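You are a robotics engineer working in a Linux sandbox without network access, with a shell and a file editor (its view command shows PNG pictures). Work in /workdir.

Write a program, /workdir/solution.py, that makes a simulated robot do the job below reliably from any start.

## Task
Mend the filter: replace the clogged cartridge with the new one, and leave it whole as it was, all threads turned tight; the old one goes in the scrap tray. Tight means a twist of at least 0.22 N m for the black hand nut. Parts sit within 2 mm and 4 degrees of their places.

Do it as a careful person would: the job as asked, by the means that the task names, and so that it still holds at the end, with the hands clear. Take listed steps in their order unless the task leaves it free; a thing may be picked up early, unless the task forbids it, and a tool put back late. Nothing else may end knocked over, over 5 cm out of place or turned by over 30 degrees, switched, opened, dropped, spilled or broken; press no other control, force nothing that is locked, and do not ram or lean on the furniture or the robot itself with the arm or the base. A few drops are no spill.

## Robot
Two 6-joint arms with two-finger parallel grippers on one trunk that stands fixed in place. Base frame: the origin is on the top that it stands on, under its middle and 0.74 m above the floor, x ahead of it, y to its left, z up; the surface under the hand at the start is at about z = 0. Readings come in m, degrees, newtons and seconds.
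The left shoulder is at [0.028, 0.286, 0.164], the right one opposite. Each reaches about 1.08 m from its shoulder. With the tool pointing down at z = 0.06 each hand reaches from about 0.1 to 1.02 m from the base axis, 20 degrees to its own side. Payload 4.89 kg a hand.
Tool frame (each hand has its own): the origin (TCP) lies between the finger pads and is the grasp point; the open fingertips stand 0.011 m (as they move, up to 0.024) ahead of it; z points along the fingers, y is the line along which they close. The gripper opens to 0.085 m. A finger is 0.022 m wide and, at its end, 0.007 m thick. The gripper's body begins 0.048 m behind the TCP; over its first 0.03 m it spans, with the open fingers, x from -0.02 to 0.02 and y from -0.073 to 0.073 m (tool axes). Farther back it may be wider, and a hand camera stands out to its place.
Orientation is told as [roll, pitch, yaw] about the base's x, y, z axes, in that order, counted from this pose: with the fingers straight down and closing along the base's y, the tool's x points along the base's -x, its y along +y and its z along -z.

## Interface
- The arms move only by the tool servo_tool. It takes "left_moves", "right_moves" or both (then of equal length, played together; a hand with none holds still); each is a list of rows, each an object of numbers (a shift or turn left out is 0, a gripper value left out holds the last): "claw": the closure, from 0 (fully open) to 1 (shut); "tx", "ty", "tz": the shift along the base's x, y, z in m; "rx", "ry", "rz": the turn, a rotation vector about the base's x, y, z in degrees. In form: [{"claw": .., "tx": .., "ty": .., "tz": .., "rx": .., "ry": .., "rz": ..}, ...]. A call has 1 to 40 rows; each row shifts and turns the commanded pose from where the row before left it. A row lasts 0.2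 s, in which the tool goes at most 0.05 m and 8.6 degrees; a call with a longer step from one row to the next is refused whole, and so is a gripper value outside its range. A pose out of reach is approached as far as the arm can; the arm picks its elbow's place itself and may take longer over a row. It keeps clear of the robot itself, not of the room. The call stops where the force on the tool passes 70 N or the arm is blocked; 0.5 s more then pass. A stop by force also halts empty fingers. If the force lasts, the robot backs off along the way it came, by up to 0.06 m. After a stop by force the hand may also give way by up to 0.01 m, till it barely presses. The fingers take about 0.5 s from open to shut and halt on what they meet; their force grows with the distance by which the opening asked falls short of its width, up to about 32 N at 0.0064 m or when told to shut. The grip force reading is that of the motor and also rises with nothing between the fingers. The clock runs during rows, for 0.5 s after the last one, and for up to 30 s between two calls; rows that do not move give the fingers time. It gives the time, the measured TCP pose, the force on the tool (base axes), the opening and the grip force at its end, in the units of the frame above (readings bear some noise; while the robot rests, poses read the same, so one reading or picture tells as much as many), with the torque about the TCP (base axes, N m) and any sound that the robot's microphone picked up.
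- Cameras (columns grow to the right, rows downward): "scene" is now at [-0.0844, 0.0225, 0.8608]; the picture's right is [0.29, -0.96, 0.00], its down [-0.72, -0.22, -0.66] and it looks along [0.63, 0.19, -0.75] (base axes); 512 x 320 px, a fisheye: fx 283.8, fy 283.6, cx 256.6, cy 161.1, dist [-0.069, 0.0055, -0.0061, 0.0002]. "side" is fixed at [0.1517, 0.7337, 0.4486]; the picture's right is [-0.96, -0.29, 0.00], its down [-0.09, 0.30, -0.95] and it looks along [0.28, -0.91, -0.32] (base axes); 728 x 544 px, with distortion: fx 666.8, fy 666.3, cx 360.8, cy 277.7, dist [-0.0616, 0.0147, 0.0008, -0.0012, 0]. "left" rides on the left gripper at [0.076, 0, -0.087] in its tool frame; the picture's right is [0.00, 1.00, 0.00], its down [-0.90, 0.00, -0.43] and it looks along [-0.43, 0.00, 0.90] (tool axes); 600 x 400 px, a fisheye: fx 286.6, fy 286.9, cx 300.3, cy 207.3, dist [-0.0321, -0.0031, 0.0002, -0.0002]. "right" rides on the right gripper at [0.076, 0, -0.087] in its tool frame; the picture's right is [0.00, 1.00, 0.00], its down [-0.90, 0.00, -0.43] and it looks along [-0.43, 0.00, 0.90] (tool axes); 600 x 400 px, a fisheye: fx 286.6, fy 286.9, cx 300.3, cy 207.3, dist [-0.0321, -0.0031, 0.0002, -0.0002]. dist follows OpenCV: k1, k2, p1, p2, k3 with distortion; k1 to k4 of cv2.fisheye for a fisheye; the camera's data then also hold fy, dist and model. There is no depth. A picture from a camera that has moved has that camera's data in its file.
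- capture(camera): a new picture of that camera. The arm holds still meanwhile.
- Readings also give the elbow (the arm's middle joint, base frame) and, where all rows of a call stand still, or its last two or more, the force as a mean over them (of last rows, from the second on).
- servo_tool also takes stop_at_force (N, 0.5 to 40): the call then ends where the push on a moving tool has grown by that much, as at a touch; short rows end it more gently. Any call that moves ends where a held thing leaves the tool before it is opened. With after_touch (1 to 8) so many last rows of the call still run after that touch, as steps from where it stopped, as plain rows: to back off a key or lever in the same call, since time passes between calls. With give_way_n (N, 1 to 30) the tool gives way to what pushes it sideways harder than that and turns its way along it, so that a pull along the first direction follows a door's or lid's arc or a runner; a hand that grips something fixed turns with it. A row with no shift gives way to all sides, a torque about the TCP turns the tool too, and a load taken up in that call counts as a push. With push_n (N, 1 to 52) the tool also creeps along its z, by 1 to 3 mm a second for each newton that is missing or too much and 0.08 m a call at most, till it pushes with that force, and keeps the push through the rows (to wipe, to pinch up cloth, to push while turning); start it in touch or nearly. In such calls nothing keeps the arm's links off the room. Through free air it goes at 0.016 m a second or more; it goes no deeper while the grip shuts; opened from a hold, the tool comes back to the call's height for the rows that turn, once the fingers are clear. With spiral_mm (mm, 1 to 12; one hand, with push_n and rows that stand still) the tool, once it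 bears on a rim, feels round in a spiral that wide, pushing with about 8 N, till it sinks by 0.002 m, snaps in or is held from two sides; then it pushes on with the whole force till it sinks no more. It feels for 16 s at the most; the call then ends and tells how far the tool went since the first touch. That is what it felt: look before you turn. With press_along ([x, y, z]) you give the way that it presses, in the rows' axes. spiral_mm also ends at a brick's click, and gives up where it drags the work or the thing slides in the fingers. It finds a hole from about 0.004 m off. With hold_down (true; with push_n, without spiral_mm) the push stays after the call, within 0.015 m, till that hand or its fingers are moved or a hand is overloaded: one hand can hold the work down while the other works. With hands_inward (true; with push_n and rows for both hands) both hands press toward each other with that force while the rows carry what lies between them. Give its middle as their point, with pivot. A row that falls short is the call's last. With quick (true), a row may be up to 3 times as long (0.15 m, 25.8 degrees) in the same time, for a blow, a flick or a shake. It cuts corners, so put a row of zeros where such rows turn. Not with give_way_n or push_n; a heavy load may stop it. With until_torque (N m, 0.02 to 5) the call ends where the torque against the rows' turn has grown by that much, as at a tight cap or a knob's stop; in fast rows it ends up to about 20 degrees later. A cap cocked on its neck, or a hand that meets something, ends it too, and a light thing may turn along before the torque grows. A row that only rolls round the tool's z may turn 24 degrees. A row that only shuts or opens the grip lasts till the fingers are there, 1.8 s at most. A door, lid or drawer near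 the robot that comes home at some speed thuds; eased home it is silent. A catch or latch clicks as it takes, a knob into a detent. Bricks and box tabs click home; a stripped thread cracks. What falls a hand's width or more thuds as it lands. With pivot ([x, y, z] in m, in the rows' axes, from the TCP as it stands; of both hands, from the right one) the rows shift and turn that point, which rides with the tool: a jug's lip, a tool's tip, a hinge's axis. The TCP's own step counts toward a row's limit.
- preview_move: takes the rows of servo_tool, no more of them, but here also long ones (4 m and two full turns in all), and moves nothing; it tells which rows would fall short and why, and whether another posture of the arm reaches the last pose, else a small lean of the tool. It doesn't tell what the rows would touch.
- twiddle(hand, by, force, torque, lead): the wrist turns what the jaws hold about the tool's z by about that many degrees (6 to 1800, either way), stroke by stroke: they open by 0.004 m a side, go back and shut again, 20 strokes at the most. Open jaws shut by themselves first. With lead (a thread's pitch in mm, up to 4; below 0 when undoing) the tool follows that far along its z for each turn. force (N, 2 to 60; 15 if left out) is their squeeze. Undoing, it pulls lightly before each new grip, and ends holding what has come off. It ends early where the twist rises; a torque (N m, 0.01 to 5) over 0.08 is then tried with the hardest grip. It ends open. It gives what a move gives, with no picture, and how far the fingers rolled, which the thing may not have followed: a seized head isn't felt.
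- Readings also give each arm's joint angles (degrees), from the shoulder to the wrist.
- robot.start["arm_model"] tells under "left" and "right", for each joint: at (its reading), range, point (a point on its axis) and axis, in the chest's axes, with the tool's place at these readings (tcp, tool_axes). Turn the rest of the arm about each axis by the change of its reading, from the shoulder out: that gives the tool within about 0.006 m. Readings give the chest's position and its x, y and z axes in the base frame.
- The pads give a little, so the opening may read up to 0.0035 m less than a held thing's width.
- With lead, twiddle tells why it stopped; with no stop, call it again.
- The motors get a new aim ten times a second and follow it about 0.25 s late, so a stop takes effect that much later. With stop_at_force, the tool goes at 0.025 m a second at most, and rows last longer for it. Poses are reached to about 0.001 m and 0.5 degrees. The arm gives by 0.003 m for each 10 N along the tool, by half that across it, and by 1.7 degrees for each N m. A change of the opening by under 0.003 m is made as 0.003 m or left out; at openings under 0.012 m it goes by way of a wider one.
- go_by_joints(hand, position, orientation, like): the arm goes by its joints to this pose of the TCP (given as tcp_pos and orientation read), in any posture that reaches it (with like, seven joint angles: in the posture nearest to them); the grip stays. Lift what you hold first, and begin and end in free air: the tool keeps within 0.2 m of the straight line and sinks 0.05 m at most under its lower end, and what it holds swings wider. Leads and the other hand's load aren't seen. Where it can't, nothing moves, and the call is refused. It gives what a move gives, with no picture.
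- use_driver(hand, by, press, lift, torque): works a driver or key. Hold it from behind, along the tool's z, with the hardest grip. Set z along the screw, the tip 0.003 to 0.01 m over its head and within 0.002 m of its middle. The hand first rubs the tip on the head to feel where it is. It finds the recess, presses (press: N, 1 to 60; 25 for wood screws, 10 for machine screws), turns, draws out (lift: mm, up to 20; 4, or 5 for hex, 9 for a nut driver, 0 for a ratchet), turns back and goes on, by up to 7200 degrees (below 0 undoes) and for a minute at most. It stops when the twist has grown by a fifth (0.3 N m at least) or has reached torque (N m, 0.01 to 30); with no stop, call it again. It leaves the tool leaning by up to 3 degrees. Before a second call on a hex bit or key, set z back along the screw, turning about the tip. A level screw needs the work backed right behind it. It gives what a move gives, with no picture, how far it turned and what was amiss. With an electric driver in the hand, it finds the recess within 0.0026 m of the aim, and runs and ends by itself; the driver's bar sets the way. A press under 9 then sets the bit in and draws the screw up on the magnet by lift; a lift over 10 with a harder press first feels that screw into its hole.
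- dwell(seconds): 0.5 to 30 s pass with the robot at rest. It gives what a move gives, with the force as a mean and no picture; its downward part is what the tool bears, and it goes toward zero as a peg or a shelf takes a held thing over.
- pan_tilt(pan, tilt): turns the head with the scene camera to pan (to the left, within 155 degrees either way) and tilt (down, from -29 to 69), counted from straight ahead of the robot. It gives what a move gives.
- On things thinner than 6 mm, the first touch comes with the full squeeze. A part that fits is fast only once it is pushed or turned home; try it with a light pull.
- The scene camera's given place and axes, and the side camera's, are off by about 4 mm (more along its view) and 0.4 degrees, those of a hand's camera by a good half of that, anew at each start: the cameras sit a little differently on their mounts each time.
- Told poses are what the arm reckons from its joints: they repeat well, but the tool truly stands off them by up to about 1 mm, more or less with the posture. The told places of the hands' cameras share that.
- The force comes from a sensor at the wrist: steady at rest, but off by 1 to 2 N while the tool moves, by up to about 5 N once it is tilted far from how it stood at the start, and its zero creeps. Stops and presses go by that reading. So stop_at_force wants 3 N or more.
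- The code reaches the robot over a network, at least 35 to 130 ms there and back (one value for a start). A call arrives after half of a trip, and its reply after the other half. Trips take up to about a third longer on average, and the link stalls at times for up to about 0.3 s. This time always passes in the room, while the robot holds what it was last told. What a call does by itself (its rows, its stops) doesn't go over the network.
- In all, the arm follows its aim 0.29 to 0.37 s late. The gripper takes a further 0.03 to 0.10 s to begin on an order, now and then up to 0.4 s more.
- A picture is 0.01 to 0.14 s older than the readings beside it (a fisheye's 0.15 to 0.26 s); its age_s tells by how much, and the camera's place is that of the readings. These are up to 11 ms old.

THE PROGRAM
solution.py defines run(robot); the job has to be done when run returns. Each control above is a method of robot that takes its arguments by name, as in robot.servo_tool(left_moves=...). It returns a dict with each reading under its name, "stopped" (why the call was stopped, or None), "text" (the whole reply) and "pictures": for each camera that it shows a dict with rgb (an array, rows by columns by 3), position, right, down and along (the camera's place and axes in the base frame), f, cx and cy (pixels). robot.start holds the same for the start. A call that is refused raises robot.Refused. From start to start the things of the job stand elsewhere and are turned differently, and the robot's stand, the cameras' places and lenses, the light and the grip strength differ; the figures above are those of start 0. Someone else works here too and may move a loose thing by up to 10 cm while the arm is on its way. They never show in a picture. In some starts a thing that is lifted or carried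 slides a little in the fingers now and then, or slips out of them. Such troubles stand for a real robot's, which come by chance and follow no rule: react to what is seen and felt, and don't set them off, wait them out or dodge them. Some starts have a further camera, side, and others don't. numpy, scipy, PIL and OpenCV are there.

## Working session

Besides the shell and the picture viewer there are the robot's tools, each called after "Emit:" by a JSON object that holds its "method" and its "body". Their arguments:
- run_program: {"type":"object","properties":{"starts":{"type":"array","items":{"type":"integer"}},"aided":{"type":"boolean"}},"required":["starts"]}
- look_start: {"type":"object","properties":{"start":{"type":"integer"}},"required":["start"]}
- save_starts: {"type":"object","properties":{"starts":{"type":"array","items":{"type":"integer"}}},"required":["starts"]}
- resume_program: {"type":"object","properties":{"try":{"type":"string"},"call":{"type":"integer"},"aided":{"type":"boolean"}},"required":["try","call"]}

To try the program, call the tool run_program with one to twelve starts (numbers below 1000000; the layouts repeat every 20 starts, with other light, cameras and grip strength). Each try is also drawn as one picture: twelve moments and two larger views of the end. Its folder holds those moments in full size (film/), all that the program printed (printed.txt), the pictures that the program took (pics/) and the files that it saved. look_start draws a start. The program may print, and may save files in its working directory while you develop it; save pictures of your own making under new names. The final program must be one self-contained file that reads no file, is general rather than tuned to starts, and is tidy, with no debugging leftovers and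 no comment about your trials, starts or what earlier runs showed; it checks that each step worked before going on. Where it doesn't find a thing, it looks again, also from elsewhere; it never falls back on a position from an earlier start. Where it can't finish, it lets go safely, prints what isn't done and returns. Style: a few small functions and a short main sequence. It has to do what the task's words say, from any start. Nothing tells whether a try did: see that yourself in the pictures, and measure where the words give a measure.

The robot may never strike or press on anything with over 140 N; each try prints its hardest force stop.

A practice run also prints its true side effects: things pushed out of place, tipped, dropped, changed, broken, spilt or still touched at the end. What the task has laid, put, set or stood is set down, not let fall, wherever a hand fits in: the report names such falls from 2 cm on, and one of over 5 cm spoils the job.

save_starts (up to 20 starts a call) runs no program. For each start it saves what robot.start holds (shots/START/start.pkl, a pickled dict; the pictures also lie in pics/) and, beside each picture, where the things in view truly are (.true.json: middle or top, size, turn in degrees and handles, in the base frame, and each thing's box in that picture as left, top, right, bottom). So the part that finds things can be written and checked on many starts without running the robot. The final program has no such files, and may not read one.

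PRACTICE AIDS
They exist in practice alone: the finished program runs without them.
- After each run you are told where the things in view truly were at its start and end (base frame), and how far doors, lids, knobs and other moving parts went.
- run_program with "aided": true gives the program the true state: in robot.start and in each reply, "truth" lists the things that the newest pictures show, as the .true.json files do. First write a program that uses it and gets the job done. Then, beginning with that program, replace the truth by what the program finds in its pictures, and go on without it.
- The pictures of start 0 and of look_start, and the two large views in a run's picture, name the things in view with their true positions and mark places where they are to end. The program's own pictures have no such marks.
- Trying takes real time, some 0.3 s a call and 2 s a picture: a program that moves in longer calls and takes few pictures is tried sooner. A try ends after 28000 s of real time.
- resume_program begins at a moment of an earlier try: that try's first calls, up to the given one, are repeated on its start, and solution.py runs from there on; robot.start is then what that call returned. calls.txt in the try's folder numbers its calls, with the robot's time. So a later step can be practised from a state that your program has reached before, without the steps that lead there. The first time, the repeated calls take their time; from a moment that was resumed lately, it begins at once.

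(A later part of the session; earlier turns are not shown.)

Emit:
{"method": "run_program", "body": {"starts": [143,145,150,144,146,149,151,153,155,158], "aided": true}}

```text
start 143: the program ran to its end; ended at 1444 s after 756 calls; force stops 0; side effects: none; picture: runs/032_start143/film.png
truly, at the start (base frame, m): water filter head middle [0.264, 0.037, 0.076], turned -87.0 degrees; new cartridge middle [0.32, 0.246, 0.057], turned -22.0 degrees; clear filter bell middle [0.264, 0.037, 0.083], turned -87.0 degrees; black hand nut middle [0.264, 0.037, 0.144], turned -87.0 degrees; clogged cartridge middle [0.264, 0.037, 0.079], turned -87.0 degrees; scrap tray top [0.323, -0.19, 0.003], turned -84.0 degrees; water filter leaflet middle [0.552, 0.1, 0.133], turned -93.0 degrees; scrap tray middle [0.323, -0.19, 0.015], turned -84.0 degrees
truly, at the end (base frame, m): water filter head middle [0.264, 0.038, 0.076], turned -87.0 degrees; new cartridge middle [0.265, 0.038, 0.079], turned 64.0 degrees; clear filter bell middle [0.265, 0.038, 0.083], turned 178.0 degrees; black hand nut middle [0.264, 0.038, 0.145], turned -38.0 degrees; clogged cartridge middle [0.332, -0.205, 0.051], turned -79.0 degrees; scrap tray top [0.325, -0.19, 0.003], turned -85.0 degrees; water filter leaflet middle [0.552, 0.1, 0.133], turned -93.0 degrees; tall coffee glass middle [0.435, -0.57, 0.066], turned -90.0 degrees
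DROP nut
Setback: the nut slipped out of the fingers.
DROP clogged cartridge
Setback: the clogged cartridge slipped out of the fingers.
DROP new cartridge
Setback: the new cartridge slipped out of the fingers.
DROP bell
Setback: the bell slipped out of the fingers.
Setback: the bell is no longer under the hand.
The nut took a twist of 0.36 N m.
The filter is mended.

start 145: the program ran to its end; ended at 859 s after 414 calls; force stops 0; side effects: none; picture: runs/032_start145/film.png
truly, at the start (base frame, m): water filter head middle [0.332, 0.096, 0.076], turned -83.0 degrees; new cartridge middle [0.141, 0.197, 0.021], turned -12.0 degrees; clear filter bell middle [0.332, 0.096, 0.083], turned -83.0 degrees; black hand nut middle [0.332, 0.096, 0.144], turned -83.0 degrees; clogged cartridge middle [0.332, 0.096, 0.079], turned -83.0 degrees; scrap tray top [0.345, -0.083, 0.003], turned -95.0 degrees; water filter leaflet middle [0.608, 0.137, 0.133], turned -92.0 degrees; scrap tray middle [0.345, -0.083, 0.015], turned -95.0 degrees
truly, at the end (base frame, m): water filter head middle [0.332, 0.096, 0.076], turned -83.0 degrees; new cartridge middle [0.141, 0.197, 0.021], turned -12.0 degrees; clear filter bell middle [0.332, 0.095, 0.083], turned -83.0 degrees; black hand nut middle [0.384, -0.149, 0.023], turned 15.0 degrees; clogged cartridge middle [0.332, 0.096, 0.079], turned -83.0 degrees; scrap tray top [0.355, -0.097, 0.003], turned -116.0 degrees; tall coffee glass middle [0.485, -0.52, 0.066], turned -90.0 degrees; water filter leaflet middle [0.608, 0.137, 0.133], turned -92.0 degrees; glass holder middle [0.39, -0.497, 0.035], turned -90.0 degrees
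DROP nut
Setback: the nut slipped out of the fingers.
Setback: the left hand fell short of its aim.
Setback: the left hand fell short of its aim.
Setback: the right hand fell short of its aim.
Setback: the left hand fell short of its aim.
Setback: the fingers missed the nut.
Setback: the nut is out of reach.
Setback: the fingers missed the nut.
Setback: the right hand fell short of its aim.
Setback: the right hand fell short of its aim.
Not done: take the nut off; take the bell off; put the clogged cartridge in the scrap tray; fit the new cartridge; put the bell back; screw the nut on; turn the nut tight; make sure that the clogged cartridge is still in the tray.

start 150: the program ran to its end; ended at 1105 s after 563 calls; force stops 0; side effects: none; picture: runs/032_start150/film.png
truly, at the start (base frame, m): water filter head middle [0.395, 0.056, 0.076], turned -62.0 degrees; new cartridge middle [0.205, 0.255, 0.02], turned -91.0 degrees; clear filter bell middle [0.395, 0.056, 0.083], turned -62.0 degrees; black hand nut middle [0.395, 0.056, 0.144], turned -62.0 degrees; clogged cartridge middle [0.395, 0.056, 0.079], turned -62.0 degrees; scrap tray top [0.349, -0.196, 0.003], turned -102.0 degrees; scrap tray middle [0.349, -0.196, 0.015], turned -102.0 degrees; water filter leaflet middle [0.6, 0.156, 0.133], turned -88.0 degrees; small green board middle [0.365, 0.266, 0.005], turned -90.0 degrees
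truly, at the end (base frame, m): 
DROP clogged cartridge
Setback: the clogged cartridge slipped out of the fingers.
DROP new cartridge
Setback: the new cartridge slipped out of the fingers.
DROP bell
Setback: the bell slipped out of the fingers.
Setback: the nut has not yet shown that it is tight.
The nut took a twist of 0.32 N m.
The filter is mended.

start 144: the program ran to its end; ended at 728 s after 421 calls; force stops 0; side effects: none; picture: runs/032_start144/film.png
truly, at the start (base frame, m): water filter head middle [0.208, -0.032, 0.076], turned -111.0 degrees; new cartridge middle [0.215, 0.195, 0.057], turned 139.0 degrees; clear filter bell middle [0.208, -0.032, 0.083], turned -111.0 degrees; black hand nut middle [0.208, -0.032, 0.144], turned -111.0 degrees; clogged cartridge middle [0.208, -0.032, 0.079], turned -111.0 degrees; scrap tray top [0.286, -0.22, 0.003], turned -103.0 degrees; water filter leaflet middle [0.551, 0.04, 0.133], turned -85.0 degrees
truly, at the end (base frame, m): water filter head middle [0.209, -0.031, 0.076], turned -111.0 degrees; new cartridge middle [0.092, 0.297, 0.02], turned -51.0 degrees; clear filter bell middle [0.379, -0.061, 0.051], turned -120.0 degrees; black hand nut middle [0.36, 0.039, 0.011], turned -142.0 degrees; clogged cartridge middle [0.287, -0.221, 0.051], turned -119.0 degrees; scrap tray top [0.286, -0.22, 0.003], turned -103.0 degrees
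DROP bell
Setback: the bell slipped out of the fingers.
DROP clogged cartridge
Setback: the clogged cartridge slipped out of the fingers.
DROP new cartridge
Setback: the new cartridge slipped out of the fingers.
Setback: the new cartridge slipped out of the fingers.
Setback: the new cartridge is out of reach.
Setback: the new cartridge is out of reach.
Setback: the new cartridge is out of reach.
Setback: the new cartridge is out of reach.
Setback: the new cartridge is out of reach.
Setback: the new cartridge is out of reach.
Setback: the new cartridge is out of reach.
Setback: the new cartridge is out of reach.
Not done: fit the new cartridge; put the bell back; screw the nut on; turn the nut tight; make sure that the clogged cartridge is still in the tray.

start 146: the program ran to its end; ended at 1195 s after 683 calls; force stops 0; side effects: none; picture: runs/032_start146/film.png
truly, at the start (base frame, m): water filter head middle [0.312, 0.042, 0.076], turned -126.0 degrees; new cartridge middle [0.314, 0.24, 0.057], turned -52.0 degrees; clear filter bell middle [0.312, 0.042, 0.083], turned -126.0 degrees; black hand nut middle [0.312, 0.042, 0.144], turned -126.0 degrees; clogged cartridge middle [0.312, 0.042, 0.079], turned -126.0 degrees; scrap tray top [0.351, -0.179, 0.003], turned -88.0 degrees; water filter leaflet middle [0.596, 0.123, 0.133], turned -82.0 degrees; scrap tray middle [0.351, -0.179, 0.015], turned -88.0 degrees; small green board middle [0.349, 0.256, 0.005], turned -77.0 degrees
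truly, at the end (base frame, m): 
DROP clogged cartridge
Setback: the clogged cartridge slipped out of the fingers.
DROP new cartridge
Setback: the new cartridge slipped out of the fingers.
DROP bell
Setback: the bell slipped out of the fingers.
DROP nut
Setback: the nut slipped out of the fingers.
Setback: the nut has not yet shown that it is tight.
The nut took a twist of 0.34 N m.
The filter is mended.

start 149: the program ran to its end; ended at 935 s after 509 calls; force stops 0; side effects: filter old was dropped, not set down; picture: runs/032_start149/film.png
truly, at the start (base frame, m): water filter head middle [0.244, 0.007, 0.076], turned -104.0 degrees; new cartridge middle [0.329, 0.186, 0.057], turned -146.0 degrees; clear filter bell middle [0.244, 0.007, 0.083], turned -104.0 degrees; black hand nut middle [0.244, 0.007, 0.144], turned -104.0 degrees; clogged cartridge middle [0.244, 0.007, 0.079], turned -104.0 degrees; scrap tray top [0.312, -0.2, 0.003], turned -100.0 degrees; water filter leaflet middle [0.558, 0.093, 0.133], turned -85.0 degrees; small green board middle [0.292, 0.229, 0.005], turned -88.0 degrees; tall coffee glass middle [0.435, -0.57, 0.066], turned -90.0 degrees
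truly, at the end (base frame, m): water filter head middle [0.244, 0.007, 0.076], turned -104.0 degrees; new cartridge middle [0.329, 0.186, 0.057], turned -146.0 degrees; clear filter bell middle [0.381, 0.059, 0.051], turned 32.0 degrees; black hand nut middle [0.381, -0.06, 0.011], turned -107.0 degrees; clogged cartridge middle [0.252, -0.021, 0.087], turned -103.0 degrees; scrap tray top [0.312, -0.2, 0.003], turned -100.0 degrees; water filter leaflet middle [0.559, 0.094, 0.133], turned -85.0 degrees; tall coffee glass middle [0.435, -0.57, 0.066], turned -90.0 degrees
DROP bell
Setback: the bell slipped out of the fingers.
DROP clogged cartridge
Setback: the clogged cartridge slipped out of the fingers.
Setback: the clogged cartridge is no longer under the hand.
Setback: the clogged cartridge is no longer under the hand.
Setback: the left hand fell short of its aim.
Setback: the left hand fell short of its aim.
Setback: the clogged cartridge is out of reach.
Setback: the clogged cartridge is out of reach.
Setback: the clogged cartridge is out of reach.
Setback: the clogged cartridge is out of reach.
Setback: the clogged cartridge is out of reach.
Not done: put the clogged cartridge in the scrap tray; fit the new cartridge; put the bell back; screw the nut on; turn the nut tight; make sure that the clogged cartridge is still in the tray.

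start 151: the program ran to its end; ended at 1216 s after 634 calls; force stops 0; side effects: none; picture: runs/032_start151/film.png
truly, at the start (base frame, m): water filter head middle [0.352, 0.073, 0.076], turned -73.0 degrees; new cartridge middle [0.289, 0.292, 0.057], turned 24.0 degrees; clear filter bell middle [0.352, 0.073, 0.083], turned -73.0 degrees; black hand nut middle [0.352, 0.073, 0.144], turned -73.0 degrees; clogged cartridge middle [0.352, 0.073, 0.079], turned -73.0 degrees; scrap tray top [0.327, -0.144, 0.003], turned -112.0 degrees; water filter leaflet middle [0.544, 0.189, 0.133], turned -89.0 degrees; small green board middle [0.291, 0.33, 0.005], turned -107.0 degrees; scrap tray middle [0.327, -0.144, 0.015], turned -112.0 degrees
truly, at the end (base frame, m): 
DROP nut
Setback: the nut slipped out of the fingers.
DROP clogged cartridge
Setback: the clogged cartridge slipped out of the fingers.
DROP new cartridge
Setback: the new cartridge slipped out of the fingers.
DROP bell
Setback: the bell slipped out of the fingers.
Setback: the bell is no longer under the hand.
The nut took a twist of 0.33 N m.
The filter is mended.

start 153: the program ran to its end; ended at 1172 s after 625 calls; force stops 0; side effects: none; picture: runs/032_start153/film.png
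truly, at the start (base frame, m): water filter head middle [0.19, 0.033, 0.076], turned -96.0 degrees; new cartridge middle [0.371, 0.191, 0.057], turned 32.0 degrees; clear filter bell middle [0.19, 0.033, 0.083], turned -96.0 degrees; black hand nut middle [0.19, 0.033, 0.144], turned -96.0 degrees; clogged cartridge middle [0.19, 0.033, 0.079], turned -96.0 degrees; scrap tray top [0.333, -0.181, 0.003], turned -103.0 degrees; water filter leaflet middle [0.559, 0.087, 0.133], turned -86.0 degrees; scrap tray middle [0.333, -0.181, 0.015], turned -103.0 degrees; small green board middle [0.314, 0.277, 0.005], turned -94.0 degrees
truly, at the end (base frame, m): water filter head middle [0.19, 0.033, 0.076], turned -96.0 degrees; new cartridge middle [0.19, 0.033, 0.079], turned -161.0 degrees; clear filter bell middle [0.19, 0.033, 0.083], turned 115.0 degrees; black hand nut middle [0.19, 0.033, 0.145], turned -124.0 degrees; clogged cartridge middle [0.331, -0.181, 0.051], turned -88.0 degrees; scrap tray top [0.333, -0.181, 0.003], turned -103.0 degrees; water filter leaflet middle [0.561, 0.087, 0.133], turned -86.0 degrees; tall coffee glass middle [0.435, -0.57, 0.066], turned -90.0 degrees
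DROP bell
Setback: the bell slipped out of the fingers.
DROP clogged cartridge
Setback: the clogged cartridge slipped out of the fingers.
DROP new cartridge
Setback: the new cartridge slipped out of the fingers.
Setback: the nut is no longer under the hand.
DROP nut
Setback: the nut slipped out of the fingers.
The nut took a twist of 0.32 N m.
The filter is mended.

start 155: the program ran to its end; ended at 1255 s after 638 calls; force stops 0; side effects: none; picture: runs/032_start155/film.png
truly, at the start (base frame, m): water filter head middle [0.238, 0.026, 0.076], turned -106.0 degrees; new cartridge middle [0.275, 0.244, 0.057], turned -152.0 degrees; clear filter bell middle [0.238, 0.026, 0.083], turned -106.0 degrees; black hand nut middle [0.238, 0.026, 0.144], turned -106.0 degrees; clogged cartridge middle [0.238, 0.026, 0.079], turned -106.0 degrees; scrap tray top [0.349, -0.176, 0.003], turned -110.0 degrees; water filter leaflet middle [0.599, 0.094, 0.133], turned -89.0 degrees; small green board middle [0.328, 0.253, 0.005], turned -67.0 degrees; scrap tray middle [0.349, -0.176, 0.015], turned -110.0 degrees
truly, at the end (base frame, m): water filter head middle [0.238, 0.026, 0.076], turned -106.0 degrees; new cartridge middle [0.238, 0.026, 0.079], turned 159.0 degrees; clear filter bell middle [0.238, 0.027, 0.083], turned -146.0 degrees; black hand nut middle [0.238, 0.026, 0.145], turned -10.0 degrees; clogged cartridge middle [0.348, -0.176, 0.051], turned -90.0 degrees; scrap tray top [0.35, -0.177, 0.003], turned -110.0 degrees; tall coffee glass middle [0.485, -0.57, 0.066], turned -90.0 degrees; water filter leaflet middle [0.599, 0.094, 0.133], turned -89.0 degrees
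DROP clogged cartridge
Setback: the clogged cartridge slipped out of the fingers.
DROP new cartridge
Setback: the new cartridge slipped out of the fingers.
DROP bell
Setback: the bell slipped out of the fingers.
Setback: the bell slipped out of the fingers.
Setback: the bell is no longer under the hand.
Setback: the bell slipped out of the fingers.
The nut took a twist of 0.30 N m.
The filter is mended.

start 158: the program ran to its end; ended at 859 s after 937 calls; force stops 0; side effects: none; picture: runs/032_start158/film.png
truly, at the start (base frame, m): water filter head middle [0.144, -0.033, 0.076], turned -58.0 degrees; new cartridge middle [0.344, 0.158, 0.057], turned -109.0 degrees; clear filter bell middle [0.144, -0.033, 0.083], turned -58.0 degrees; black hand nut middle [0.144, -0.033, 0.144], turned -58.0 degrees; clogged cartridge middle [0.144, -0.033, 0.079], turned -58.0 degrees; scrap tray top [0.333, -0.239, 0.003], turned -88.0 degrees; water filter leaflet middle [0.545, 0.046, 0.133], turned -90.0 degrees; small green board middle [0.301, 0.191, 0.005], turned -106.0 degrees; scrap tray middle [0.333, -0.239, 0.015], turned -88.0 degrees
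truly, at the end (base frame, m): water filter head middle [0.144, -0.033, 0.076], turned -57.0 degrees; new cartridge middle [0.344, 0.158, 0.057], turned -109.0 degrees; clear filter bell middle [0.361, -0.08, 0.051], turned 175.0 degrees; black hand nut middle [0.301, 0.0, 0.011], turned -70.0 degrees; clogged cartridge middle [0.139, 0.141, 0.02], turned 120.0 degrees; scrap tray top [0.333, -0.243, 0.003], turned -86.0 degrees; small green board middle [0.301, 0.191, 0.005], turned -106.0 degrees; water filter leaflet middle [0.545, 0.046, 0.133], turned -90.0 degrees; scrap tray middle [0.333, -0.243, 0.015], turned -86.0 degrees
DROP bell
Setback: the bell slipped out of the fingers.
Setback: the left hand fell short of its aim.
DROP clogged cartridge
Setback: the clogged cartridge slipped out of the fingers.
Setback: the clogged cartridge does not stand.
Setback: the scrap tray is nowhere to be seen.
Setback: the scrap tray is nowhere to be seen.
Setback: the scrap tray is nowhere to be seen.
Setback: the scrap tray is nowhere to be seen.
Setback: the scrap tray is nowhere to be seen.
Setback: the scrap tray is nowhere to be seen.
Setback: the scrap tray is nowhere to be seen.
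Setback: the scrap tray is nowhere to be seen.
Not done: put the clogged cartridge in the scrap tray; fit the new cartridge; put the bell back; screw the nut on; turn the nut tight; make sure that the clogged cartridge is still in the tray.
```

```bash
cd /workdir && ls && ls dev && ls runs | tail -20 && cat mk.sh && wc -l dev/vis.py dev/ctl.py
```

```text
dev
mk.sh
pics
runs
shots
solution.py
start0
tr.py
base.py
bell.pkl
ctl.py
ctl_010.py
ctl_015.py
ctl_016.py
ctl_017.py
ctl_018.py
ctl_019.py
ctl_021.py
ctl_025.py
ctl_027.py
ctl_029.py
drop.py
e1.py
e2.py
e3.py
e4.py
e5.py
e6.py
ed.py
hooks.py
k1.py
lg.sh
m1.py
m2.py
m3.py
m4.py
m5.py
m6.py
m7.py
mont.py
n1.py
n2.py
n3.py
nut.pkl
off.py
t1.py
t2.py
v1.py
v2.py
v3.py
v4.py
v4t.py
v5.py
v6.py
v7.py
v8.py
v9.py
vis.py
vis_010.py
vis_015.py
vis_016.py
vis_017.py
vis_018.py
vis_019.py
vis_029.py
x1.py
x_plan.py
x_tight.py
030_start140
030_start142
030_start143
030_start144
030_start145
030_start146
030_start147
030_start149
030_start150
031_start144
032_start143
032_start144
032_start145
032_start146
032_start149
032_start150
032_start151
032_start153
032_start155
032_start158
cd /workdir; cat dev/vis.py dev/ctl.py "$@" > solution.py; python3 -c "import solution"
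  326 dev/vis.py
  723 dev/ctl.py
 1049 total
```

```bash
cd /workdir && cat dev/vis.py
```

```text
"""Mend the water filter: nut and bell off, clogged cartridge to the scrap tray, new one in, bell on, nut tight."""
from contextlib import suppress
from dataclasses import dataclass
from functools import lru_cache

import cv2
import numpy as np
from scipy.ndimage import map_coordinates
from scipy.optimize import least_squares
from scipy.spatial.transform import Rotation

UP = np.array([0.0, 0.0, 1.0])
TABLE = ((0.02, -0.45), (0.62, 0.48))  # the corners of the work area, between the arms
SURE, LIKELY = 0.53, 0.42  # how well a part has to match: from close by, and where a closer look or a grip follows


@dataclass(frozen=True)
class Part:
    """A round part. Its pose is a pair: its middle, and its axis (up when it is fitted)."""
    name: str
    height: float
    radius: float
    grip: float   # the TCP's place above the middle when the part is held from the top
    seat: float   # the middle's height on the filter
    edges: tuple  # (colour, shape, place along the axis, radius, end), see outline()

    @property
    def span(self):
        """How wide the fingers open for it."""
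        return 2 * self.radius + 0.016


CAPS = tuple(("blue", shape, end * z, r, end) for end in (1, -1)
             for shape, z, r in (("rim", 0.0468, 0.0208), ("seam", 0.041, 0.0206), ("bore", 0.047, 0.0075)))
NEW = Part("new cartridge", 0.094, 0.021, 0.035, 0.079, CAPS)
OLD = Part("clogged cartridge", 0.094, 0.021, 0.035, 0.079, CAPS)
BAND = 0.007  # the width of the bell's blue band
BELL = Part("bell", 0.102, 0.029, 0.033, 0.083, (
    ("misty", "rim", 0.046, 0.029, 1), ("misty", "side", -0.035, 0.029, 0.045), ("stripe", "ring", -0.039, 0.0292, 1),
    ("blue", "band", -0.039 - BAND / 2, 0.0292, 1), ("blue", "band", -0.039 + BAND / 2, 0.0292, -1)))
NUT = Part("nut", 0.021, 0.019, 0.0155, 0.1445, (
    ("dark", "rim", 0.010, 0.0188, 1), ("dark", "rim", -0.0025, 0.0188, -1),
    ("dark", "side", -0.0025, 0.0188, 0.010), ("dark", "bore", -0.0105, 0.0095, -1)))
# The head is told by its foot plate and label; its axis lies in the plate and points to the label.
LABEL = Part("label", 0.110, 0.060, 0.0, 0.010, (("blue", "oblong", 0.0484, 0.035, 0.0047),))
HEAD = Part("filter head", 0.110, 0.060, 0.0, 0.010, LABEL.edges + (("faint", "oblong", 0, 0.060, 0.055),))
# The contrast of a clear edge: of something blue or dark, a thin blue stripe, a faint edge either way round, clear plastic.
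CLEAR_EDGE = {"blue": 0.12, "dark": 0.12, "stripe": 0.06, "faint": 0.06, "misty": 0.04}


def unit(v):
    return v / (np.linalg.norm(v, axis=-1, keepdims=True) + 1e-12)


def grid(low, high, step):
    return np.mgrid[low[0]:high[0]:step, low[1]:high[1]:step].reshape(2, -1).T


def lifted(points, z):
    return np.c_[points[:, :2], np.full(len(points), z)]


class View:
    """A fisheye picture with its camera; mount corrects the camera's told place (m) and turn (rad)."""

    def __init__(self, picture, mount=np.zeros(6), rows=None):
        self.picture = picture
        self.remount(mount)
        rgb = cv2.GaussianBlur(picture["rgb"].astype(np.float32), (0, 0), 0.7) + 10
        grey = rgb[(rgb.max(axis=2) < 1.3 * rgb.min(axis=2)) & (rgb.min(axis=2) > 50)]
        rgb /= np.median(grey / grey.mean(axis=1, keepdims=True), axis=0) * np.percentile(rgb, 70)
        r, g, b = np.moveaxis(rgb[:rows], 2, 0)
        self.tint = {"red": r / g * np.minimum(b / g, 1), "green": g / np.maximum(r, b), "blue": b / np.maximum(r, g),
                     "brown": r / g, "white": b * np.minimum(b / r, 1) ** 2}
        self.shade = {"blue": b - (r + g) / 2, "dark": -rgb[:rows].max(axis=2), "stripe": np.log(b ** 0.5 / r),
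                      "faint": np.log(r + g + b), "misty": cv2.GaussianBlur(np.log(b / r), (0, 0), 0.7)}

    def remount(self, mount):
        axes = np.array([self.picture[k] for k in ("right", "down", "along")])
        self.eye = self.picture["position"] + mount[:3] @ axes
        self.axes = Rotation.from_rotvec(mount[3:]).as_matrix() @ axes

    def project(self, points):
        """The rows and columns at which the points show."""
        x, y, z = np.moveaxis((points - self.eye) @ self.axes.T, -1, 0)
        off = np.hypot(x, y) + 1e-9
        angle = np.arctan2(off, z)
        lens = self.picture
        scale = np.where(angle < 1.05, angle * np.polyval([*lens["dist"][::-1], 1], angle ** 2), 100) / off
        return np.array([lens["fy"] * scale * y + lens["cy"], lens["f"] * scale * x + lens["cx"]])

    def sample(self, image, points):
        return map_coordinates(image, self.project(points), order=1, cval=np.nan)

    def shows(self, points):
        return np.isfinite(self.sample(self.shade["dark"], points))

    def contrast(self, colour, points, step):
        """How clearly an edge runs through the points, with its colour on the side of the step; 1 is clear."""
        if colour == "misty":  # the tint tells where clear plastic is, but its edges are sharper in brightness
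            colour = "faint"

        def shade(steps):
            return self.sample(self.shade[colour], points + steps * step)
        change = shade(0) - np.maximum(shade(3), shade(-3)) if colour == "stripe" else shade(1) - shade(-1)
        return np.nan_to_num(np.abs(change) if colour == "faint" else change) / CLEAR_EDGE[colour]

    @lru_cache(maxsize=6)
    def edge_map(self, colour, slack):
        """For each of 16 directions, how clear an edge facing that way lies within slack pixels, in percent."""
        image, ways = self.shade[colour], np.float32(np.arange(16) * np.pi / 8)
        if colour == "stripe":
            shifts = np.round(3 * np.c_[np.sin(ways), np.cos(ways)]).astype(int)
            change = image - [np.maximum(np.roll(image, by, (0, 1)), np.roll(image, -by, (0, 1))) for by in shifts]
        else:
            down, right = (cv2.Sobel(image, cv2.CV_32F, *order, scale=0.25) for order in ((0, 1), (1, 0)))
            facing = np.cos(np.arctan2(down, right) - ways[:, None, None])
            change = np.hypot(down, right) * ((np.abs(facing) if colour == "faint" else facing) > 0.93)
        if colour == "blue":
            change *= cv2.dilate(self.tint["blue"], np.ones((5, 5))) > 1.08
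        clears = np.uint8(np.clip(100 / CLEAR_EDGE[colour] * change, 0, 100))
        disc = cv2.getStructuringElement(cv2.MORPH_ELLIPSE, (2 * slack + 1,) * 2)
        return np.array([cv2.blur(cv2.dilate(clear, disc), (3, 3)) for clear in clears])


def outline(part, centre, axis, view, count):
    """Points on a part's edges, for one pose or many. Yields for each edge: its colour, the points,
    a step of one pixel across the edge into the colour, and which points are in sight.
    A rim bounds an end face, a bore pierces it, a seam is a cap's inner edge, a side is the wall's silhouette from z to end.
    A band on clear plastic shows all round: by its two edges where it is over 4 pixels wide, else as one ring."""
    centre, axis = centre[..., None, :], axis[..., None, :]
    height = np.sum((view.eye - centre) * axis, -1, keepdims=True)
    out = view.eye - centre - height * axis
    front, flank = unit(out), np.cross(axis, unit(out))
    turn = (np.arange(count)[:, None] + 0.5) * 2 * np.pi / count
    for colour, shape, z, r, end in part.edges:
        graze = np.minimum(r / np.linalg.norm(out, axis=-1, keepdims=True), 1)
        if shape == "side":
            radial = graze * front + np.sign(np.sin(turn)) * np.sqrt(1 - graze ** 2) * flank
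            seen = (graze < 0.8) & ((end - z) / np.hypot(1, height * graze / r) > 0.009)
            z, along, inward = z + (end - z) * np.abs(turn / np.pi - 1), axis, -radial
        elif shape == "oblong":
            cos, sin, beside = np.cos(turn), np.sin(turn), np.cross(UP, axis)
            size, long = np.maximum(np.abs(cos), np.abs(sin)), np.abs(cos) > np.abs(sin)
            z, radial = z + end * cos / size, beside * sin / size
            along, inward, seen = np.where(long, beside, axis), np.where(long, -cos * axis, -radial), True
        else:
            radial = np.cos(turn) * front + np.sin(turn) * flank
            along, wall, face = np.cross(axis, radial), np.cos(turn) > graze, end * (height - z) > 0
            pixels = BAND * r * np.abs(np.cos(turn) / graze - 1) * view.picture["f"] / ((r / graze) ** 2 + (height - z) ** 2)
            inward, seen = {"rim": (-radial - end * axis, wall ^ face), "seam": (end * axis, wall),
                            "bore": (radial, end * (height - z) * graze > 0.4 * r),
                            "band": (end * axis, pixels > 4), "ring": (radial, (1 < pixels) & (pixels <= 4))}[shape]
        points = centre + z * axis + r * radial
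        ray = points - view.eye
        step = unit(np.cross(ray, along)) * np.linalg.norm(ray, axis=-1, keepdims=True) / view.picture["f"]
        step *= np.sign(np.sum(step * inward, -1, keepdims=True))
        yield colour, points, step, np.broadcast_to(seen, points.shape)[..., 0]


def trace(view, part, centre, axis, span):
    """Find a part's edges up to span pixels from where its pose puts them. Gives a row for each point:
    its place along the axis, its offset from it, the plane through the eye that holds the edge, and its weight."""
    rows = []
    shifts = np.arange(-span, span + 0.01, 0.25)
    for colour, points, step, seen in outline(part, centre, axis, view, 48):
        points, step = points[seen], step[seen]
        clear = view.contrast(colour, points[:, None] + shifts[:, None] * step[:, None], step[:, None])
        best = np.argmax(clear * np.exp(-0.5 * (shifts / span) ** 2), axis=1)
        weight = np.clip(clear[np.arange(len(best)), best], 0, 1) * (np.abs(shifts[best]) < span)
        ray = points - view.eye
        plane = unit(np.cross(np.cross(step, ray), ray + shifts[best, None] * step))
        z = (points - centre) @ axis
        rows.append(np.c_[z, points - centre - np.outer(z, axis), plane @ view.axes.T, weight][view.shows(points)])
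    return np.vstack(rows)


def misfit(view, traced, centre, axis):
    """By how many pixels a part in this pose misses the traced edges."""
    radial = traced[:, 1:4] - np.outer(traced[:, 1:4] @ axis, axis)
    rays = unit((centre + np.outer(traced[:, 0], axis) + radial - view.eye) @ view.axes.T)
    return np.sum(rays * traced[:, 4:7], axis=1) * view.picture["f"]


def fit(views, part, pose_of, spread, spans):
    """Adjust the numbers that pose_of() turns into a pose, each within about its spread, till the part's
    edges match the views. Gives these numbers and the share of the outline that was found."""
    x = np.zeros(len(spread))
    for span in spans:
        pose = pose_of(x * spread)
        traces = [trace(view, part, *pose, span) for view in views]
        weights = np.vstack(traces)[:, 7]

        def misses(x):
            pose = pose_of(x * spread)
            return np.concatenate([misfit(view, traced, *pose) for view, traced in zip(views, traces)])

        def cost(x):
            miss = misses(x) * 4 / span
            return np.r_[weights * np.sign(miss) * np.sqrt(np.log1p(miss ** 2)), x]
        x = least_squares(cost, x, method="lm", ftol=1e-4).x
    return x * spread, np.sum(weights * (np.abs(misses(x)) < 1)) / max(len(weights), 40)


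def refine(views, part, pose, shift, lean, frame=np.eye(3)):
    """The part's pose near the given one, and the share of its outline that was found.
    It may shift and lean by about so much along the frame's axes."""
    def pose_of(x):
        return pose[0] + frame @ x[:3], unit(pose[1] + frame @ x[3:])
    x, share = fit(views, part, pose_of, np.r_[np.ones(3) * shift, np.ones(3) * lean], (6, 3, 2))
    return pose_of(x), share


def likeness(views, part, centres, axes, step):
    """For many poses about step apart, how much of the part's outline the views show."""
    score, total = 0, 0
    for view in views:
        slack = int(0.7 * step * view.picture["f"] / np.linalg.norm(centres - view.eye, axis=1).min() + 1)
        for colour, points, across, seen in outline(part, centres, axes, view, 16):
            at = view.project(points)
            way = np.round(np.arctan2(*(view.project(points + across) - at)) * 8 / np.pi) % 16
            clear = map_coordinates(view.edge_map(colour, slack), [way, *at], order=0, cval=40) / 100
            score, total = score + np.sum(clear * seen, axis=1), total + np.sum(seen, axis=1)
    return score / total


def candidates(views, part, centres, axes, step, count=4):
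    """The likeliest few of all pairs of these middles and axes."""
    centres = centres[np.any([view.shows(centres) for view in views], axis=0)]
    if part.edges[0][0] == "blue":
        for view in views:
            gap = cv2.distanceTransform(np.uint8(view.tint["blue"] < 1.12), cv2.DIST_L2, 3)
            reach = 0.6 * part.height * view.picture["f"] / np.linalg.norm(centres - view.eye, axis=1)
            centres = centres[~(view.sample(gap, centres) > reach)]
    if not len(centres):
        return
    scores = np.array([likeness(views, part, centres, axis, step) for axis in axes])
    for _ in range(count):
        a, c = np.unravel_index(np.argmax(scores), scores.shape)
        yield centres[c], axes[a]
        scores[np.ix_(axes @ axes[a] > 0.8, np.linalg.norm(centres - centres[c], axis=1) < 0.02)] = 0


def resting_match(views, part, poses):
    """The best match among poses in which the part stands or lies, and how well it matches, from 0 to 1."""
    turn = 0.1 * is_lying(poses[0])
    loose = part not in (HEAD, LABEL)
    shift, lean = (0.01, 0.01, 0.002 * loose), (turn, turn, 0.2 * turn * loose)
    pose, share = max((refine(views, part, pose, shift, lean) for pose in poses), key=lambda match: match[1])
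    return pose, np.sqrt(share * likeness(views, part, pose[0][None], pose[1], 0.003)[0]) * plausibility(views, part, pose)


def is_lying(pose):
    return abs(pose[1][2]) < 0.7


def is_upright(pose):
    return pose[1][2] > 0.7


def plausibility(views, part, pose):
    """Check what the outline doesn't tell: only the clogged cartridge is brown, and the nut's brass hub is its underside."""
    (centre, axis), circle = pose, level_axes(360)
    hub = centre + (0.002 * circle - 0.007 * axis if is_lying(pose) else 0.007 * circle + 0.01 * UP)

    def mostly(measure, least):
        values = np.array([measure(view) for view in views])
        return np.mean(values > least) > np.mean(values <= least)

    def brown_pleats(view):
        front = centre + 0.02 * unit(np.cross(axis, np.cross(view.eye - centre, axis)))
        return view.sample(view.tint["brown"], front + np.outer(np.linspace(-0.03, 0.03, 20), axis))

    def yellow_hub(view):
        return 1 - view.sample(view.tint["blue"], hub)

    def glinting_hub(view):
        return view.sample(view.shade["dark"], hub) / view.sample(view.shade["dark"], centre + 0.015 * circle + 0.005 * UP)
    if part.edges is CAPS:
        return mostly(brown_pleats, 1.2) == (part is OLD)
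    if part is NUT and is_lying(pose):
        return (0.8 + 0.15 * mostly(yellow_hub, 0.25)) * (centre[2] > 0.6 * part.radius)
    return part is not NUT or (mostly(yellow_hub, 0.25) or mostly(glinting_hub, 1.3)) != is_upright(pose)


def sight(views, part, pose, least=SURE):
    """The pose of a resting part close to the given pose, or None where it isn't there."""
    centres = pose[0] + lifted(grid((-0.012, -0.012), (0.013, 0.013), 0.003), 0)
    pose, quality = resting_match(views, part, [pose, *candidates(views, part, centres, pose[1][None], 0.003, 2)])
    return pose if quality > least else None


def search(views, part, places, floor=0):
    """Poses about these places in which the part seems to rest, the likeliest first."""
    standing, lying = floor + part.height / 2 + 0.004, floor + part.radius + 0.003
    if part is HEAD:
        postures = [(part.seat, level_axes(360))]
    elif part.edges is CAPS:
        postures = [(standing, UP[None]), (lying, level_axes(180)), (lying + 0.015, unit(level_axes(360) + 0.35 * UP))]
    else:
        postures = [(standing, UP[None]), (standing, -UP[None]), (lying, level_axes(360))]
    matches = [resting_match(views, part, [pose]) for z, axes in postures
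               for pose in candidates(views, part, lifted(places, z), axes, 0.006)]
    poses = []
    for pose, quality in sorted(matches, key=lambda match: -match[1]):
        if quality > LIKELY and all(np.linalg.norm(pose[0] - other[0]) > 0.015 for other in poses):
            poses.append(pose)
    return poses


def level_axes(span, step=10):
    angles = np.radians(np.arange(0, span, step))
    return np.c_[np.cos(angles), np.sin(angles), 0 * angles]


def patch(views, colour, least, z, area, near=TABLE[0]):
    """The points, at height z, of the coloured patch that all views agree on and that is nearest to this area."""
    points = lifted(grid(near, TABLE[1], 0.004), z)
    tints = np.array([view.sample(view.tint[colour], points) for view in views])
    mask = np.any(tints > least, axis=0) & ~np.any(tints <= least, axis=0)
    mask = cv2.morphologyEx(np.uint8(mask).reshape(len(set(points[:, 0])), -1), cv2.MORPH_CLOSE, np.ones((3, 3)))
    hulls = [cv2.convexHull(c) for c in cv2.findContours(mask, cv2.RETR_EXTERNAL, cv2.CHAIN_APPROX_SIMPLE)[0]]
    errors = [abs(cv2.contourArea(hull) * 0.004 ** 2 / area - 1) for hull in hulls]
    if min(errors, default=1) > 0.9:
        return points[:0]
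    return points[cv2.fillConvexPoly(0 * mask, hulls[np.argmin(errors)], 1).ravel() > 0]
```

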